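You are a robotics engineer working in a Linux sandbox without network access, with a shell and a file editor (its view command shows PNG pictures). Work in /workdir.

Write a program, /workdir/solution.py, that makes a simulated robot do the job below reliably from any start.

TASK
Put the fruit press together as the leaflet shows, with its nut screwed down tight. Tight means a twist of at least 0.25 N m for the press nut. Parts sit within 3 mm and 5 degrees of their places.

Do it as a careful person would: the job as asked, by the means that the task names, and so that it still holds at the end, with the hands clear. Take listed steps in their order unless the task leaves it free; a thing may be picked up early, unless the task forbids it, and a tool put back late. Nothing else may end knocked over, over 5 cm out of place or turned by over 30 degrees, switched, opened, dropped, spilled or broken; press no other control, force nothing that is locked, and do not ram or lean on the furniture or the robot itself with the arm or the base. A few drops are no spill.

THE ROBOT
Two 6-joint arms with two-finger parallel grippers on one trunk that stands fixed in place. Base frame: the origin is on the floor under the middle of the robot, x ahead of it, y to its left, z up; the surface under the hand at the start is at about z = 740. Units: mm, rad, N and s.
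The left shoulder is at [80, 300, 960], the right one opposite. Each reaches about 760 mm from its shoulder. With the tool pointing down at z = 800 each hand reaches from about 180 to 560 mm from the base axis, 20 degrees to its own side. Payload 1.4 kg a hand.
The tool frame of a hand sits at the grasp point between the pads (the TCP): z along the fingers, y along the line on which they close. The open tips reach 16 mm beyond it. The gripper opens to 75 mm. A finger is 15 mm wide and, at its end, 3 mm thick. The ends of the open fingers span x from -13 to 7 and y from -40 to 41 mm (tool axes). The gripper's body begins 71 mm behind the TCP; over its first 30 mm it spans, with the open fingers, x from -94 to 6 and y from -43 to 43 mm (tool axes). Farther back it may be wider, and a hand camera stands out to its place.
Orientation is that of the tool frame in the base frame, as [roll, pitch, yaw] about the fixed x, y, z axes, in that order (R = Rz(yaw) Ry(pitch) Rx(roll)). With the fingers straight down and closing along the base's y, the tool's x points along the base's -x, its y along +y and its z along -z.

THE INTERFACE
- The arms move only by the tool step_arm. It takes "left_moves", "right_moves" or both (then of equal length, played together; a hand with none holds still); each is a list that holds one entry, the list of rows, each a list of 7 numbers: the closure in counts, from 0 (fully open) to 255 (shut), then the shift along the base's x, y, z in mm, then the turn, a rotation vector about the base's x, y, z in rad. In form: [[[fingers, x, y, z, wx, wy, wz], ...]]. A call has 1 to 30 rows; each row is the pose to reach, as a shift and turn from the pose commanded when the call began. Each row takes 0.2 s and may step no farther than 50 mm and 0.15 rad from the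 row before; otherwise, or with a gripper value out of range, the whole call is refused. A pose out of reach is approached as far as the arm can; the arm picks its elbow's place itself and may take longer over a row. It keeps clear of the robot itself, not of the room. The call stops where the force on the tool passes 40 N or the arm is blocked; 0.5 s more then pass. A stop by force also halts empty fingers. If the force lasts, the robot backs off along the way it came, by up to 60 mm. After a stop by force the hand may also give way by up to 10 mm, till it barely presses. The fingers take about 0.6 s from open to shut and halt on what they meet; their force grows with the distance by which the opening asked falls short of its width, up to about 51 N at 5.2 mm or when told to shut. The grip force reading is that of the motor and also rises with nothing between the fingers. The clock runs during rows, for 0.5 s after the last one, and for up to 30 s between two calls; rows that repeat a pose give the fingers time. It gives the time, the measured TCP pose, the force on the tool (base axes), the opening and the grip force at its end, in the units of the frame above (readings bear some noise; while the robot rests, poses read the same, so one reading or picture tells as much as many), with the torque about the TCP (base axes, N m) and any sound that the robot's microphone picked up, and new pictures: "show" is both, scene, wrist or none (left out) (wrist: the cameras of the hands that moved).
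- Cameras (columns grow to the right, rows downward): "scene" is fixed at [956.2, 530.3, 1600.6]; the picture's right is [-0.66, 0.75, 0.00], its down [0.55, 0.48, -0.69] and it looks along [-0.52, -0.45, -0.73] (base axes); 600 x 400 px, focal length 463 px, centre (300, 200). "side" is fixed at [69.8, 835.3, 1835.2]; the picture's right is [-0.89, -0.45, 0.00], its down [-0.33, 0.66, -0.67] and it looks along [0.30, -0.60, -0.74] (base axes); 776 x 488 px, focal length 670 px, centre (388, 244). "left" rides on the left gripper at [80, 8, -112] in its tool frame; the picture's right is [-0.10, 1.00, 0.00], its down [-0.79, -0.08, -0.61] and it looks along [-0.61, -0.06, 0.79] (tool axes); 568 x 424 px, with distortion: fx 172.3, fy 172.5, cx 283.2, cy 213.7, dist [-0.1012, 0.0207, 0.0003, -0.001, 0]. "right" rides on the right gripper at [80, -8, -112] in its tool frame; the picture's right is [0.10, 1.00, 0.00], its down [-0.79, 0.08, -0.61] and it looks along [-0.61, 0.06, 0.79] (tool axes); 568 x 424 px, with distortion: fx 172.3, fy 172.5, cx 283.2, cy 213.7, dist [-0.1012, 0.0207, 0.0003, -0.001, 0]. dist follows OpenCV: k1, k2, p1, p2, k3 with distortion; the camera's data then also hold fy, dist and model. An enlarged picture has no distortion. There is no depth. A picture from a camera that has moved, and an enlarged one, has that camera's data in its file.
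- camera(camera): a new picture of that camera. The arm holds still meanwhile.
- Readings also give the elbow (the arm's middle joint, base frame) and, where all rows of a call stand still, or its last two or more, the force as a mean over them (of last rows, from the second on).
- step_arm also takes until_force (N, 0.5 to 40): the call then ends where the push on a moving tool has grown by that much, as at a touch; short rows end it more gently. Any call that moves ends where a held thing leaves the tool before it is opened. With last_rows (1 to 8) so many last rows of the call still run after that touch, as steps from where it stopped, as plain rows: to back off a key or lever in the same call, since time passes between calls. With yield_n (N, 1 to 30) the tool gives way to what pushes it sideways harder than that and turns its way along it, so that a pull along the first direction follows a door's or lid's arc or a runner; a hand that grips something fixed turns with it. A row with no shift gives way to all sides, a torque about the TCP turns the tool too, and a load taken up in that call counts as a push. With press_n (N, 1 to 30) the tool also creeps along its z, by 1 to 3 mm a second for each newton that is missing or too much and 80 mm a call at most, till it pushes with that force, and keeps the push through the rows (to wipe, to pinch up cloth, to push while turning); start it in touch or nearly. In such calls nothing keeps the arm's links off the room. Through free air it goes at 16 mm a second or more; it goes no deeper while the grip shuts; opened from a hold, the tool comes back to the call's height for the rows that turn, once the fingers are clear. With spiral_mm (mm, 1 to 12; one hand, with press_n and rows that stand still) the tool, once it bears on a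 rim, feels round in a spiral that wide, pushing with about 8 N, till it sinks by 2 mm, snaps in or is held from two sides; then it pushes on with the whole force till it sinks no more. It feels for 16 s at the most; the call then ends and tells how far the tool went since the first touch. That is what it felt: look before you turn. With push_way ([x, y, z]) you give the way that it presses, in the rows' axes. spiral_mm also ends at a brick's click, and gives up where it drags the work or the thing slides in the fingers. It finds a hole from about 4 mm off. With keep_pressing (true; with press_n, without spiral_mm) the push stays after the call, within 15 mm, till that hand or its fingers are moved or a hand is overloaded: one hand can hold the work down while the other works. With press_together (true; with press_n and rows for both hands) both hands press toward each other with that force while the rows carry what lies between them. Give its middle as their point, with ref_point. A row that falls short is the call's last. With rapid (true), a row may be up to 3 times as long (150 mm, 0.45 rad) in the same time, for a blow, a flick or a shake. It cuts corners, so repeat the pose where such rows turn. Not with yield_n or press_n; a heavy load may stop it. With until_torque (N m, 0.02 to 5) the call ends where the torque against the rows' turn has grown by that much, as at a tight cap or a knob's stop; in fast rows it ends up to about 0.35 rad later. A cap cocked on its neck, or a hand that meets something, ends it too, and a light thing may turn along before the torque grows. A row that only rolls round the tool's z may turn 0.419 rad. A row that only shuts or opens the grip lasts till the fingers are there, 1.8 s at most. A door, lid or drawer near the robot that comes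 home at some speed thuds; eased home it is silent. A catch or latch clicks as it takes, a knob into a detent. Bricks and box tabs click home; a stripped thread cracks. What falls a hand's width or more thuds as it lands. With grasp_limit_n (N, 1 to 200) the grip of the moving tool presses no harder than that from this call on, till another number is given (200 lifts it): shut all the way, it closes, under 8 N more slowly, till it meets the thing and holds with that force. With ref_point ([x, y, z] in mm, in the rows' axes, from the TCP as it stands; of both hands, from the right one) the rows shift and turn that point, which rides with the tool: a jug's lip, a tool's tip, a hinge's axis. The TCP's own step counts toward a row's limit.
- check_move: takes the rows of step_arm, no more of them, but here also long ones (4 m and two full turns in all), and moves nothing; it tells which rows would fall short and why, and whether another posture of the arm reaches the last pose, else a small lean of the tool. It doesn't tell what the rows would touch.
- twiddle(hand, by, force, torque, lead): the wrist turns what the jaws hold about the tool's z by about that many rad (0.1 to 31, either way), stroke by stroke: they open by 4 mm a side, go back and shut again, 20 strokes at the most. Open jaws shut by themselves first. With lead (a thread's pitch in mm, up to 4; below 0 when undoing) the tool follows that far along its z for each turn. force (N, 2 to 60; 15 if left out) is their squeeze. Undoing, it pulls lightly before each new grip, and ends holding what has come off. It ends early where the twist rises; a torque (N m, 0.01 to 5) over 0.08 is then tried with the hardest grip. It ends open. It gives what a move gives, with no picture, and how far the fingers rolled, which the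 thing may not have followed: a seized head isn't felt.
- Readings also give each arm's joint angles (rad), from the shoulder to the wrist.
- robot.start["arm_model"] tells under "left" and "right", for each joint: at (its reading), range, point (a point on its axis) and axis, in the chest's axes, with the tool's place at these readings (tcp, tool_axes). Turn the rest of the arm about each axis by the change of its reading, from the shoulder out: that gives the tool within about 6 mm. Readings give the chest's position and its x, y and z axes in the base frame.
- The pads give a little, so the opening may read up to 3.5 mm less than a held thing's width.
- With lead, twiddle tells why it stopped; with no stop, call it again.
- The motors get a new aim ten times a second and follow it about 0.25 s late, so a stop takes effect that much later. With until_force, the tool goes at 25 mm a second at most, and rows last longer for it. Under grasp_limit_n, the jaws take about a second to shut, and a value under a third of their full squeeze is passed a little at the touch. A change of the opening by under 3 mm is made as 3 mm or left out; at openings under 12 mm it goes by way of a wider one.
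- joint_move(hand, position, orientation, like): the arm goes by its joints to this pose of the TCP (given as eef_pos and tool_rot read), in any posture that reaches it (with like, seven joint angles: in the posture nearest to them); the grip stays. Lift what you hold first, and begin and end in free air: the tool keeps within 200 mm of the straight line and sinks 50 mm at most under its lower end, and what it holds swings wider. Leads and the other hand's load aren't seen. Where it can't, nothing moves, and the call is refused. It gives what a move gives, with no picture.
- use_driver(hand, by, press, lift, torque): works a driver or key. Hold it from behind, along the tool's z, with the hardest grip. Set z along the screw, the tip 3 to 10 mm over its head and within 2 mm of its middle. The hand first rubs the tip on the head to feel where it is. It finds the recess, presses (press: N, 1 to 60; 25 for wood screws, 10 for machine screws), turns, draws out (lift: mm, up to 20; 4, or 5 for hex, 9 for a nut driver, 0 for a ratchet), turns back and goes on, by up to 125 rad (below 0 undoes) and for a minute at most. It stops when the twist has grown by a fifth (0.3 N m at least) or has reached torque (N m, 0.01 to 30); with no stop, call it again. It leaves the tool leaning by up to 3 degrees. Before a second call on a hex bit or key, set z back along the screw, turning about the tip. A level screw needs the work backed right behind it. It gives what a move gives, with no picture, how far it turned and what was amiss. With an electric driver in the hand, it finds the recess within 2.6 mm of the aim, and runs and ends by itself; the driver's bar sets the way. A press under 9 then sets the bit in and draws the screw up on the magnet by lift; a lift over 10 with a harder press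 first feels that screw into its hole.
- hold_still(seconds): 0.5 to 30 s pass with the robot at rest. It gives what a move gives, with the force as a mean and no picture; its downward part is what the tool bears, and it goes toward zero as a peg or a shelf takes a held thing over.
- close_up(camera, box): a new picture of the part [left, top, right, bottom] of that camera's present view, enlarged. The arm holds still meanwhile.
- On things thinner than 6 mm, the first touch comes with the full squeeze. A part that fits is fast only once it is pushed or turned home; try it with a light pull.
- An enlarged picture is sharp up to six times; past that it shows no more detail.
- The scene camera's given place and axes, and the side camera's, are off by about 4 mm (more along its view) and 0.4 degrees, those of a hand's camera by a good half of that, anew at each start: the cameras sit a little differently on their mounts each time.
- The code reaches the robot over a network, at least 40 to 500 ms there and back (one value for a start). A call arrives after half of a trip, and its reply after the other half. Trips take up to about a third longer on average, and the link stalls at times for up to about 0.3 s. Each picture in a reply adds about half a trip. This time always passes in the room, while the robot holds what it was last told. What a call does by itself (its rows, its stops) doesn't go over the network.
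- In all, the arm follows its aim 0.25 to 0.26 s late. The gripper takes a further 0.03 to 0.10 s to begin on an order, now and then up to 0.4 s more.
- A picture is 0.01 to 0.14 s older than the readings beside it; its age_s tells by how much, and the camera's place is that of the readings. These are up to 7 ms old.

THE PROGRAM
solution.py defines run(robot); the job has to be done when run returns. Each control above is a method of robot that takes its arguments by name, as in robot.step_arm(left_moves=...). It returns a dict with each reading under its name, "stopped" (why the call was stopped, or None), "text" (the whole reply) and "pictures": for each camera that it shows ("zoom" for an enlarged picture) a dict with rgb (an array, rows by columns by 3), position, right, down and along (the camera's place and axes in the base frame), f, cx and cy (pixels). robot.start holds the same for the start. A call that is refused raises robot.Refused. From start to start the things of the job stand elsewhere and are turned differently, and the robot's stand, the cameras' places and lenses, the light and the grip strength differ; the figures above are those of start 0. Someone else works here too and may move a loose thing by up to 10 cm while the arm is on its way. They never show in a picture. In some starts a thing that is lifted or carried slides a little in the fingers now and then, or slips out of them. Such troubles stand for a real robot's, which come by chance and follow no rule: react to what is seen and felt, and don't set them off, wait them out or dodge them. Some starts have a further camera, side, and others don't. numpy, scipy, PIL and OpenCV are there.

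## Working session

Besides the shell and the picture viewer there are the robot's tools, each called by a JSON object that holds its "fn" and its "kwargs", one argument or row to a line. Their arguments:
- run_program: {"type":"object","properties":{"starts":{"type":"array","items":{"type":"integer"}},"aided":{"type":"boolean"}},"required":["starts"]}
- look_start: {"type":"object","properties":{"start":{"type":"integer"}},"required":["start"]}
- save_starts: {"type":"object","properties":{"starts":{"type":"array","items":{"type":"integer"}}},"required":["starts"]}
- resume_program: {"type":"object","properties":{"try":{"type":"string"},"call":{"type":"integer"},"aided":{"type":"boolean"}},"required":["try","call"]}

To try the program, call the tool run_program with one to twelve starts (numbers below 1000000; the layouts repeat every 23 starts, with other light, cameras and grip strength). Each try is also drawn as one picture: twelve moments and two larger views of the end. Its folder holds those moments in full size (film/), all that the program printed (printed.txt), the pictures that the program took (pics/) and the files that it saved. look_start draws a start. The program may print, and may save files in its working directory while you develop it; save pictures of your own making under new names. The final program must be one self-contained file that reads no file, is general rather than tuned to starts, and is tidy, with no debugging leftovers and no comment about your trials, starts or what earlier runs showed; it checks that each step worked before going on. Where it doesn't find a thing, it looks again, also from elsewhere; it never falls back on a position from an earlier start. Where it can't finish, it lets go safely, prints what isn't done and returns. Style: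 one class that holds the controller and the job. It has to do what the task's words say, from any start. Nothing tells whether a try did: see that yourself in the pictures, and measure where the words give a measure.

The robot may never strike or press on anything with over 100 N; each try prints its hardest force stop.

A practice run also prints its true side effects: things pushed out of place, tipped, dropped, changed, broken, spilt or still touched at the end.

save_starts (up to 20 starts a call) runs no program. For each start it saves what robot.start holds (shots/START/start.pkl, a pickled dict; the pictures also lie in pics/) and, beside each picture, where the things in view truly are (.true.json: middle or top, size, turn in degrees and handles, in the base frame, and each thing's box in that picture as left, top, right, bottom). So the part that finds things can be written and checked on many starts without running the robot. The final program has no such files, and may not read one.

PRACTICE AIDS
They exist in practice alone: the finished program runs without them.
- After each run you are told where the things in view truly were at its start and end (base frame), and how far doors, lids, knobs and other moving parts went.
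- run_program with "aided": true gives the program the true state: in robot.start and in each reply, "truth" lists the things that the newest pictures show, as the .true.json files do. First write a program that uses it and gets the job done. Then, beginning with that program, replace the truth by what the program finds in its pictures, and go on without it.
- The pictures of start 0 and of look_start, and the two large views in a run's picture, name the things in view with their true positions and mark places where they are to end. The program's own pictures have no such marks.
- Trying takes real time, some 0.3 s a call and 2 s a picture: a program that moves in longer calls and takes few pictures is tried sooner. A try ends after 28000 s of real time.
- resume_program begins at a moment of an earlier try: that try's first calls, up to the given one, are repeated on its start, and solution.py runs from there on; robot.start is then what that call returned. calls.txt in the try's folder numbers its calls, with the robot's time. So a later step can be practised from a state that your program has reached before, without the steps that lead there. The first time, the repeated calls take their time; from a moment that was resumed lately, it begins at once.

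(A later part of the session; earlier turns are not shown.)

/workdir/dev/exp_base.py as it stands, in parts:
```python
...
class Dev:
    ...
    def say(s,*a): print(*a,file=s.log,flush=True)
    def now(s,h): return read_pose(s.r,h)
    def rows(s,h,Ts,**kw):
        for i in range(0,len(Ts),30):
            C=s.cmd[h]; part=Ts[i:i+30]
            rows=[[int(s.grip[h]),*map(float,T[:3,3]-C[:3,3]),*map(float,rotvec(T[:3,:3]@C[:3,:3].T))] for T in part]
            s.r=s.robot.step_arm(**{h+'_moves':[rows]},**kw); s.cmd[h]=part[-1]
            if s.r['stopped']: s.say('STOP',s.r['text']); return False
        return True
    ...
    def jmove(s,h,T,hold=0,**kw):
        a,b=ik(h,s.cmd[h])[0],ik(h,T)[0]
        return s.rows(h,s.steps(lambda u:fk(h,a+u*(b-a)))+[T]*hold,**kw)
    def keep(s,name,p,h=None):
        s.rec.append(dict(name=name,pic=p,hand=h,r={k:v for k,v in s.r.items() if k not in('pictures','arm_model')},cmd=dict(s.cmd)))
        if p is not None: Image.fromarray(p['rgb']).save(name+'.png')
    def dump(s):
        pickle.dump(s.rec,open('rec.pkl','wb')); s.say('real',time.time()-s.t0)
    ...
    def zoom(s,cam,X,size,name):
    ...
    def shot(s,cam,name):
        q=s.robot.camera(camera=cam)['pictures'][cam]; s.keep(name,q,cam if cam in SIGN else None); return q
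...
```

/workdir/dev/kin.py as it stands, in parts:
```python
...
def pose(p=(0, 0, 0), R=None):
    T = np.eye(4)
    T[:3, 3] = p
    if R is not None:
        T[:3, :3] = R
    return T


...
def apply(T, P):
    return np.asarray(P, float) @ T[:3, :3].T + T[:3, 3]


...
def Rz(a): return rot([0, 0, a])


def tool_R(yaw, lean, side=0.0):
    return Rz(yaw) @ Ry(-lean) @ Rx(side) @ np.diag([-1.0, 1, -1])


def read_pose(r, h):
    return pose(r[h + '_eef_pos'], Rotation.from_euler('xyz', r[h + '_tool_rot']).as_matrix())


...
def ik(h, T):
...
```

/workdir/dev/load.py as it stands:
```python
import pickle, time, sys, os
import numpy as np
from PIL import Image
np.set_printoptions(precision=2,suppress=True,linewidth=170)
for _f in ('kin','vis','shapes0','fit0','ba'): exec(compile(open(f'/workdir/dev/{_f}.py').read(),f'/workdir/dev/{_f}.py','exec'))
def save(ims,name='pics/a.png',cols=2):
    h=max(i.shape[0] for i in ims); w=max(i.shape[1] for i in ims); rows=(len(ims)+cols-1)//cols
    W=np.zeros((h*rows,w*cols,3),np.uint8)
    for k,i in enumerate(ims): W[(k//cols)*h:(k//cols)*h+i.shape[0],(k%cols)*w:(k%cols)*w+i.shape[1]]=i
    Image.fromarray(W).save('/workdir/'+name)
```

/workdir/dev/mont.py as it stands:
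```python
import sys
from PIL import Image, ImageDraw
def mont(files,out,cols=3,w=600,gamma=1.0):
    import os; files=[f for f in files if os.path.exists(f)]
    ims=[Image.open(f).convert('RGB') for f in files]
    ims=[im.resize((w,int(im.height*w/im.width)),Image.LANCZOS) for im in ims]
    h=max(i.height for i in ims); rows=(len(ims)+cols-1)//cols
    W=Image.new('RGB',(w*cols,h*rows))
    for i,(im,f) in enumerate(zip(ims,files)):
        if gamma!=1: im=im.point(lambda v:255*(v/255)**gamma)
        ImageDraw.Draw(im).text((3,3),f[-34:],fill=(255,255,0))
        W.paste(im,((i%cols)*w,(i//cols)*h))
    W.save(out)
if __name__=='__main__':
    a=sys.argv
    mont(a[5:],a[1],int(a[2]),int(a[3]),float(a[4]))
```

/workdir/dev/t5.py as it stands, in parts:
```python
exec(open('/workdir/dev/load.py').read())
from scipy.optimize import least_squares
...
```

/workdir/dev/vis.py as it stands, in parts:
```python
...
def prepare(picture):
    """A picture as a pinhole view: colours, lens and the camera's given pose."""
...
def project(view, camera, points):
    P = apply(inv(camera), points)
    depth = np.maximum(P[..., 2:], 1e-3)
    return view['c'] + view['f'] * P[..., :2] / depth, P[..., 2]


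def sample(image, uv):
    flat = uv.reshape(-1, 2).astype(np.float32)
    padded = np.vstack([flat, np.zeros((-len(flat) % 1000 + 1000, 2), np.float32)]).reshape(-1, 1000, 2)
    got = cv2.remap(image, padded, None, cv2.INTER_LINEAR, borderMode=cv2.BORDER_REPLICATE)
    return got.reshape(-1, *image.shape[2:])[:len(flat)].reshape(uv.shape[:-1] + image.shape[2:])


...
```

View /workdir/pics/m2.png

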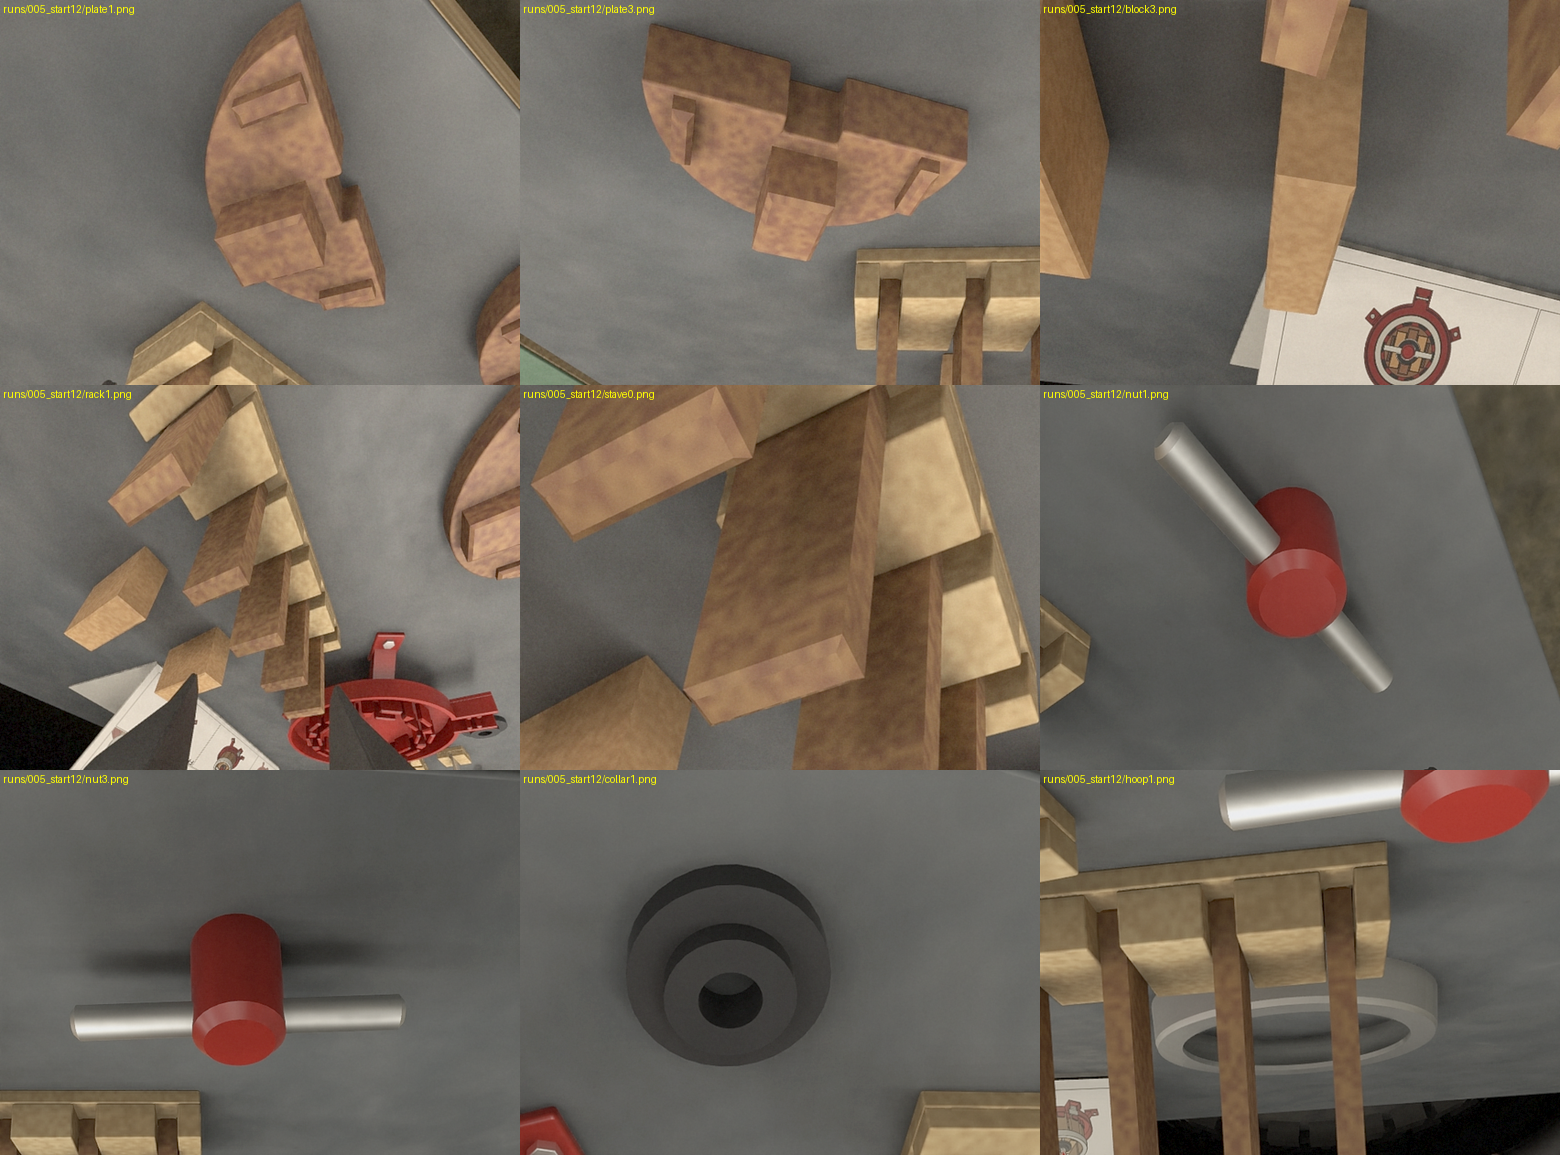

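View /workdir/pics/m3.png

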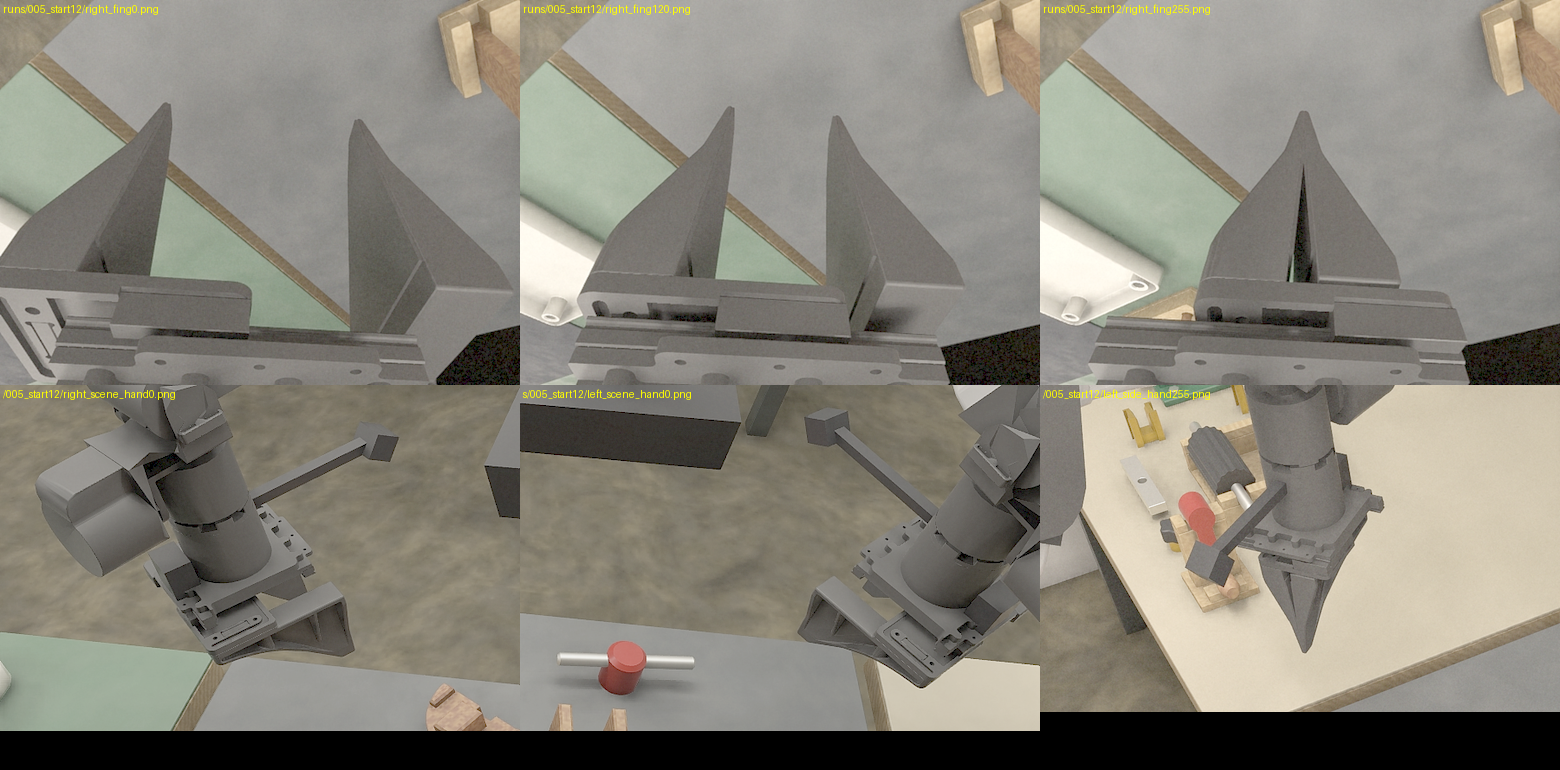

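```bash
cd /workdir; cat > dev/e3.py <<'EOF'
def run(robot):
    D=Dev(robot); cam=robot.start['pictures']['scene']['position']
    h='left'; P=np.array([600,300,900.]); 
    d=P+[-40,0,40]-cam; d/=np.linalg.norm(d)
    z=np.array([1.0,0,-1]); z-=d*(z@d); z/=np.linalg.norm(z)
    R0=np.column_stack([d,np.cross(z,d),z])
    for name,R in (('front',R0),('sideA',R0@Rz(np.pi/2)),('sideB',R0@Rz(-np.pi/2))):
        T=pose(P+[0,0,40],R); D.say(name,ik(h,T))
        D.jmove(h,T)
        for g in (0,255):
            D.grip[h]=g; D.rows(h,[D.cmd[h]]*2)
            D.zoom('scene',apply(D.now(h),[-30,0,-35]),150,f'{name}{g}')
            if g==0: D.zoom('scene',apply(D.now(h),[0,0,-110]),330,f'{name}wide')
    D.jmove(h,pose([600,80,960],tool_R(-0.4,0.9)))
    D.shot(h,'leafwide')
    p=D.rec[-1]['pic']; im=p['rgb'].astype(int); m=((im.min(2)>130)&(im.max(2)-im.min(2)<40)).astype(np.uint8); m[230:]=0
    for i,(u,v) in enumerate([(230,130),(310,130),(230,190),(310,190),(150,160),(390,160)]):
        q=robot.close_up(camera=h,box=[u-55,v-41,u+55,v+41])['pictures']['zoom']; D.keep(f'leaf{i}',q,h)
    D.dump()
EOF
cat dev/kin.py dev/exp_base.py dev/e3.py > solution.py
```

```text
(no output)
```

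{"fn": "run_program", "kwargs": {
  "starts": [12]
}}

```text
start 12: the program ran to its end; ended at 45 s after 27 calls; force stops 0; side effects: none; picture: runs/006_start12/film.png
truly, at the start (base frame, mm): oak stave middle [509.0, 307.0, 798.0], turned -89.0 degrees; oak stave middle [510.0, 265.0, 798.0], turned -89.0 degrees; oak stave middle [511.0, 223.0, 798.0], turned -89.0 degrees; oak stave middle [511.0, 181.0, 798.0], turned -89.0 degrees; oak stave middle [512.0, 139.0, 798.0], turned -89.0 degrees; oak stave middle [527.0, -209.0, 798.0], turned -98.0 degrees; oak stave middle [522.0, -250.0, 798.0], turned -98.0 degrees; oak stave middle [516.0, -292.0, 798.0], turned -98.0 degrees; oak stave middle [510.0, -334.0, 798.0], turned -98.0 degrees; oak stave middle [505.0, -375.0, 798.0], turned -98.0 degrees; steel hoop middle [660.0, 284.0, 751.0], turned -100.0 degrees; half plate middle [377.0, -245.0, 761.0], turned -95.0 degrees; press block middle [651.0, -243.0, 773.0], turned -91.0 degrees; half plate middle [394.0, -399.0, 761.0], turned -118.0 degrees; press block middle [644.0, -338.0, 773.0], turned -93.0 degrees; thrust collar middle [384.0, 94.0, 748.0], turned -81.0 degrees
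truly, at the end (base frame, mm): oak stave middle [509.0, 307.0, 798.0], turned -89.0 degrees; oak stave middle [510.0, 265.0, 798.0], turned -89.0 degrees; oak stave middle [511.0, 223.0, 798.0], turned -89.0 degrees; oak stave middle [511.0, 181.0, 798.0], turned -89.0 degrees; oak stave middle [512.0, 139.0, 798.0], turned -89.0 degrees; oak stave middle [527.0, -209.0, 798.0], turned -98.0 degrees; oak stave middle [522.0, -250.0, 798.0], turned -98.0 degrees; oak stave middle [516.0, -292.0, 798.0], turned -98.0 degrees; oak stave middle [510.0, -334.0, 798.0], turned -98.0 degrees; oak stave middle [505.0, -375.0, 798.0], turned -98.0 degrees; steel hoop middle [660.0, 284.0, 751.0], turned -100.0 degrees; half plate middle [377.0, -245.0, 761.0], turned -95.0 degrees; press block middle [651.0, -243.0, 773.0], turned -91.0 degrees; half plate middle [394.0, -399.0, 761.0], turned -118.0 degrees; press block middle [644.0, -338.0, 773.0], turned -93.0 degrees; thrust collar middle [384.0, 94.0, 748.0], turned -81.0 degrees
```

```bash
cd /workdir; cat runs/006_start12/log.txt; cat > dev/t6.py <<'EOF'
exec(open('/workdir/dev/load.py').read())
rec={r['name']:r for r in pickle.load(open('runs/006_start12/rec.pkl','rb'))}
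ims=[]
for name,axis,rng,k in(('front255',1,(-75,75,-125,25),3.4),('sideA255',0,(-120,30,-125,25),3.4),('front0',1,(-75,75,-125,25),3.4),('frontwide',1,(-150,150,-275,25),1.7),('sideAwide',0,(-170,130,-275,25),1.7),('sideB0',0,(-120,30,-125,25),3.4)):
    r=rec[name]; v=prepare(r['pic']); T=read_pose(r['r'],'left')
    a,z=np.meshgrid(np.arange(rng[0],rng[1],1/k),np.arange(rng[2],rng[3],1/k)); P=np.zeros(a.shape+(3,)); P[...,axis]=a; P[...,2]=z
    if axis==1: P[...,0]=-20
    im=sample(v['rgb'],project(v,v['given'],apply(T,P))[0]); im=(255*(im/255)**.5).astype(np.uint8)[:510,:510].copy()
    st=20 if k>2 else 40
    for x in range(-160,160,st):
        for y in range(-280,30,st):
            c=(int((x-rng[0])*k),int((y-rng[2])*k)); cv2.circle(im,c,1,(255,0,0) if x==0 or y==0 else (0,255,255),-1)
        cv2.putText(im,str(x),(int((x-rng[0])*k)-10,10),0,.35,(0,0,255))
    for y in range(-280,30,st): cv2.putText(im,str(y),(0,int((y-rng[2])*k)+3),0,.35,(0,0,255))
    ims.append(im)
save(ims,'pics/m4.png',3)
EOF
python3 dev/t6.py; python3 dev/mont.py pics/m5.png 3 500 1 runs/006_start12/leaf{0,1,2,3,4,wide}.png
```

```text
front (array([-0.00852903,  0.43578764,  1.71811097,  0.03650624, -0.03413678,
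       -0.23599027]), np.float64(134.56402762726947))
sideA (array([-0.09004162,  0.40118064,  1.95629407, -0.16711487,  0.03223654,
       -1.75946105]), np.float64(178.54066246179445))
sideB (array([ 0.11954783,  0.42829665,  1.84611973, -0.07754833, -0.13821294,
        1.25984857]), np.float64(157.56612077674765))
real 69.86506748199463
```

View /workdir/pics/m4.png

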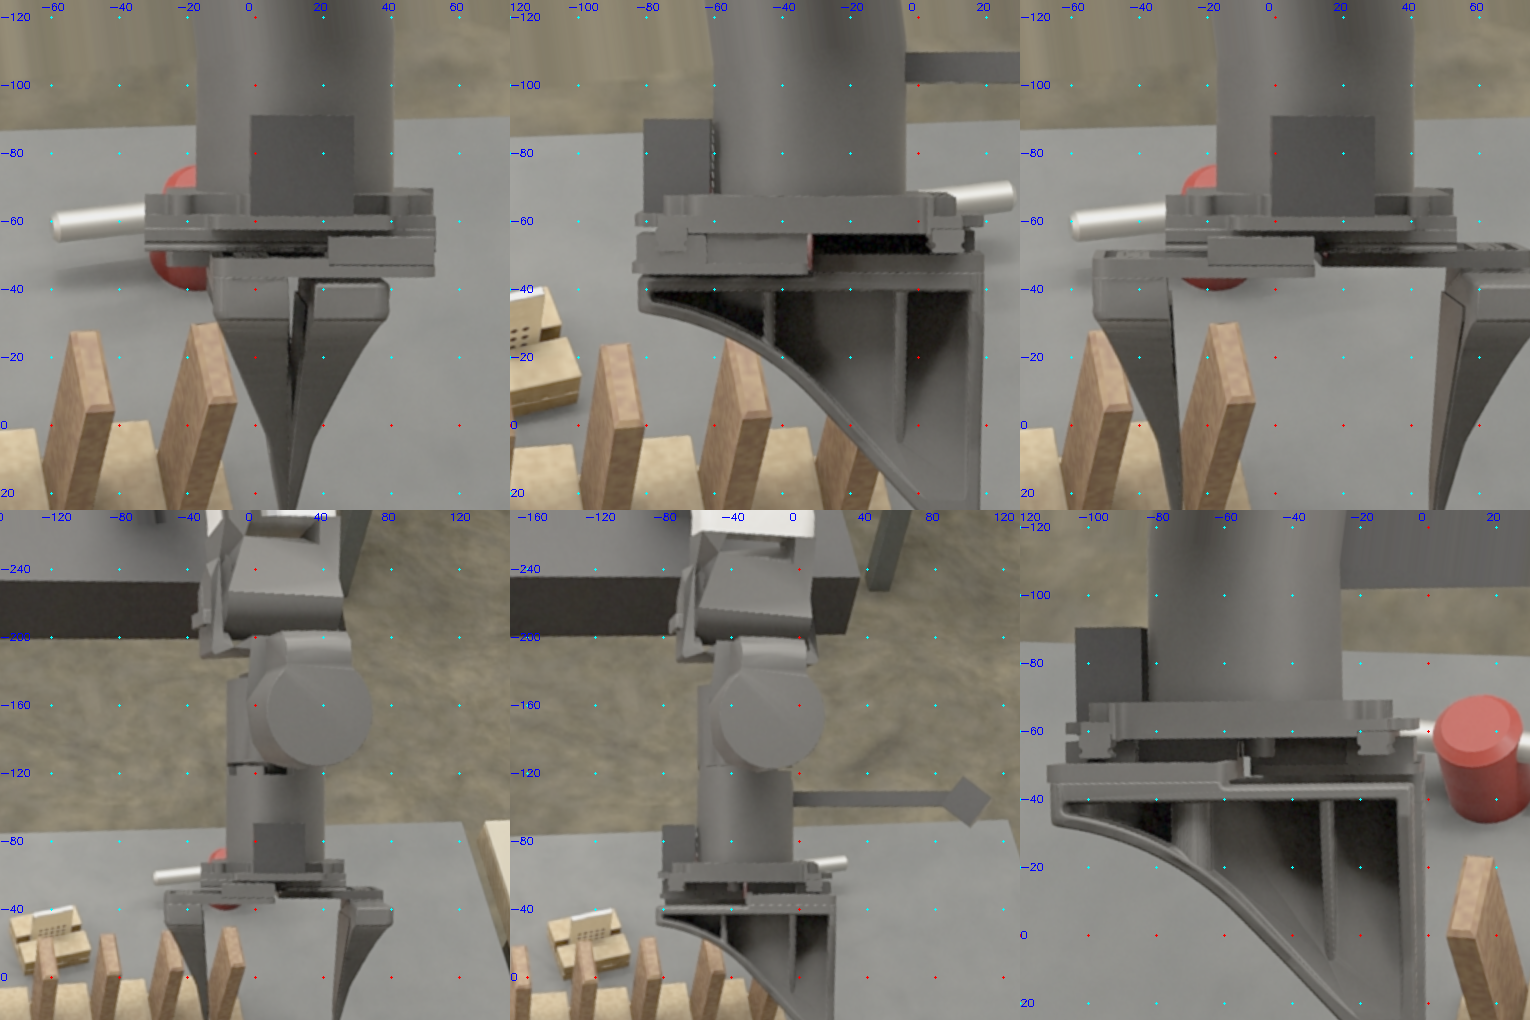

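View /workdir/pics/m5.png

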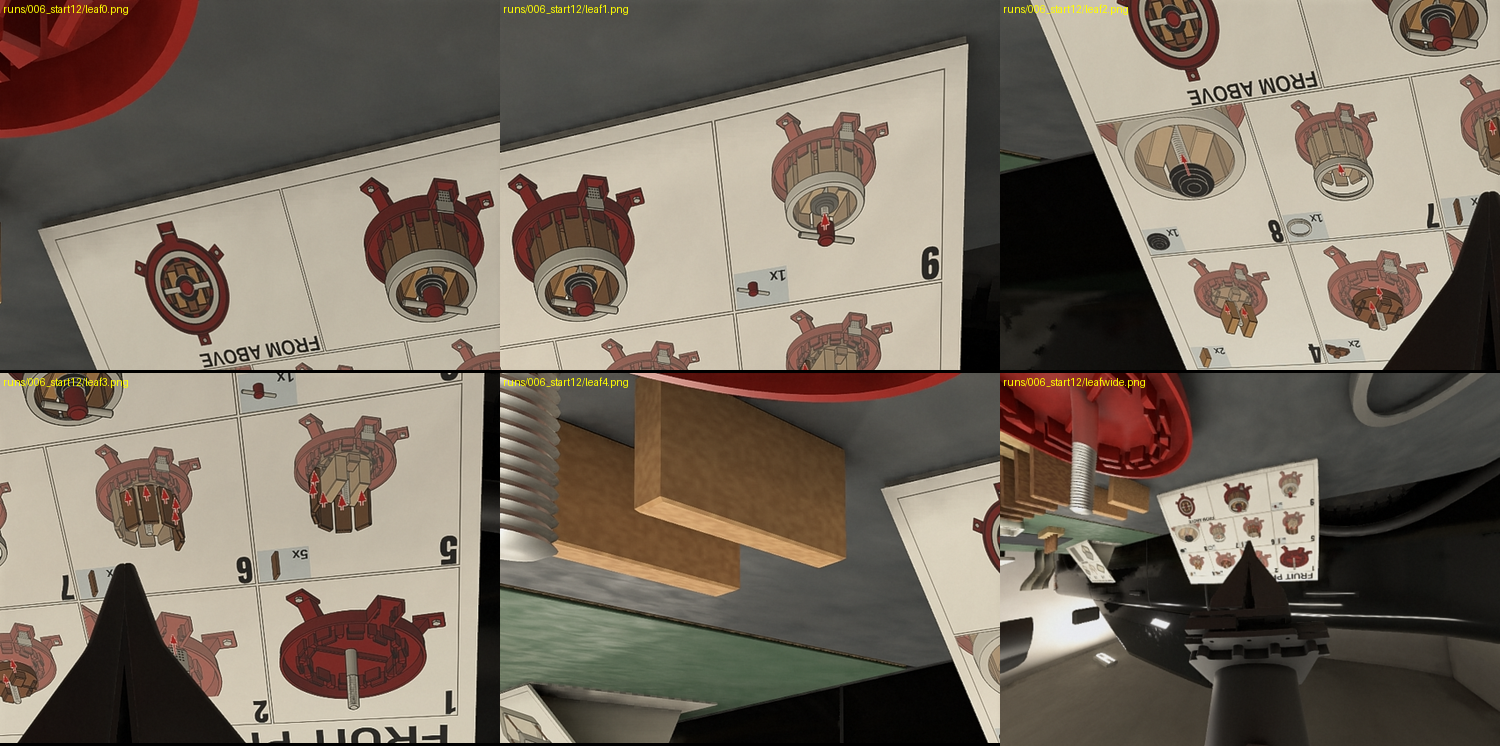

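```bash
cd /workdir && ls -la . dev runs
```

```text
.:
total 40
drwxr-xr-x  7 agent agent 4096 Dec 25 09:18 .
drwxr-xr-x 22 root  root  4096 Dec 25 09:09 ..
drwxr-xr-x  2 agent agent 4096 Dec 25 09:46 dev
drwxr-xr-x  2 agent agent 4096 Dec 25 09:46 pics
drwxr-xr-x 16 agent agent 4096 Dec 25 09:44 runs
drwxr-xr-x 22 agent agent 4096 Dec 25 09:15 shots
-rw-r--r--  1 agent agent 7205 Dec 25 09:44 solution.py
drwxr-xr-x  3 agent agent 4096 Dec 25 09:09 start0

dev:
total 88
drwxr-xr-x 2 agent agent  4096 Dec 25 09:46 .
drwxr-xr-x 7 agent agent  4096 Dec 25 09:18 ..
-rw-r--r-- 1 agent agent  3071 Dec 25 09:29 ba.py
-rw-r--r-- 1 agent agent  1437 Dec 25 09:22 e1.py
-rw-r--r-- 1 agent agent  2768 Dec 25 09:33 e2.py
-rw-r--r-- 1 agent agent  1070 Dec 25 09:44 e3.py
-rw-r--r-- 1 agent agent  2922 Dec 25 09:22 exp_base.py
-rw-r--r-- 1 agent agent  2597 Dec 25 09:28 fit0.py
-rw-r--r-- 1 agent agent   759 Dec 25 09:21 grid.py
-rw-r--r-- 1 agent agent  3213 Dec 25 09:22 kin.py
-rw-r--r-- 1 agent agent   591 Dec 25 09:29 load.py
-rw-r--r-- 1 agent agent   711 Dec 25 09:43 mont.py
-rw-r--r-- 1 agent agent  2577 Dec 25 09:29 shapes0.py
-rw-r--r-- 1 agent agent   928 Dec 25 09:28 t1.py
-rw-r--r-- 1 agent agent  1408 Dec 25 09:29 t2.py
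-rw-r--r-- 1 agent agent   328 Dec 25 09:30 t3.py
-rw-r--r-- 1 agent agent   884 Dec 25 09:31 t4.py
-rw-r--r-- 1 agent agent  1906 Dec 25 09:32 t5.py
-rw-r--r-- 1 agent agent  1141 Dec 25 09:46 t6.py
-rw-r--r-- 1 agent agent 11787 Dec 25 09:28 vis.py

runs:
total 64
drwxr-xr-x 16 agent agent 4096 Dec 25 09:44 .
drwxr-xr-x  7 agent agent 4096 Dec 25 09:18 ..
drwxr-xr-x  4 agent agent 4096 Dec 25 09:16 002_start0
drwxr-xr-x  4 agent agent 4096 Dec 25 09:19 003_start0
drwxr-xr-x  4 agent agent 4096 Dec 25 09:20 003_start1
drwxr-xr-x  4 agent agent 4096 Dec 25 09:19 003_start12
drwxr-xr-x  4 agent agent 4096 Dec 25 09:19 003_start15
drwxr-xr-x  4 agent agent 4096 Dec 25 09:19 003_start3
drwxr-xr-x  4 agent agent 4096 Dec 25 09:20 003_start9
drwxr-xr-x  4 agent agent 4096 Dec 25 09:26 004_start0
drwxr-xr-x  4 agent agent 4096 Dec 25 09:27 004_start12
drwxr-xr-x  4 agent agent 4096 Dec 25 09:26 004_start3
drwxr-xr-x  4 agent agent 4096 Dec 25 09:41 005_start0
drwxr-xr-x  4 agent agent 4096 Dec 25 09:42 005_start12
drwxr-xr-x  4 agent agent 4096 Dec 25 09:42 005_start3
drwxr-xr-x  4 agent agent 4096 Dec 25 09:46 006_start12
```

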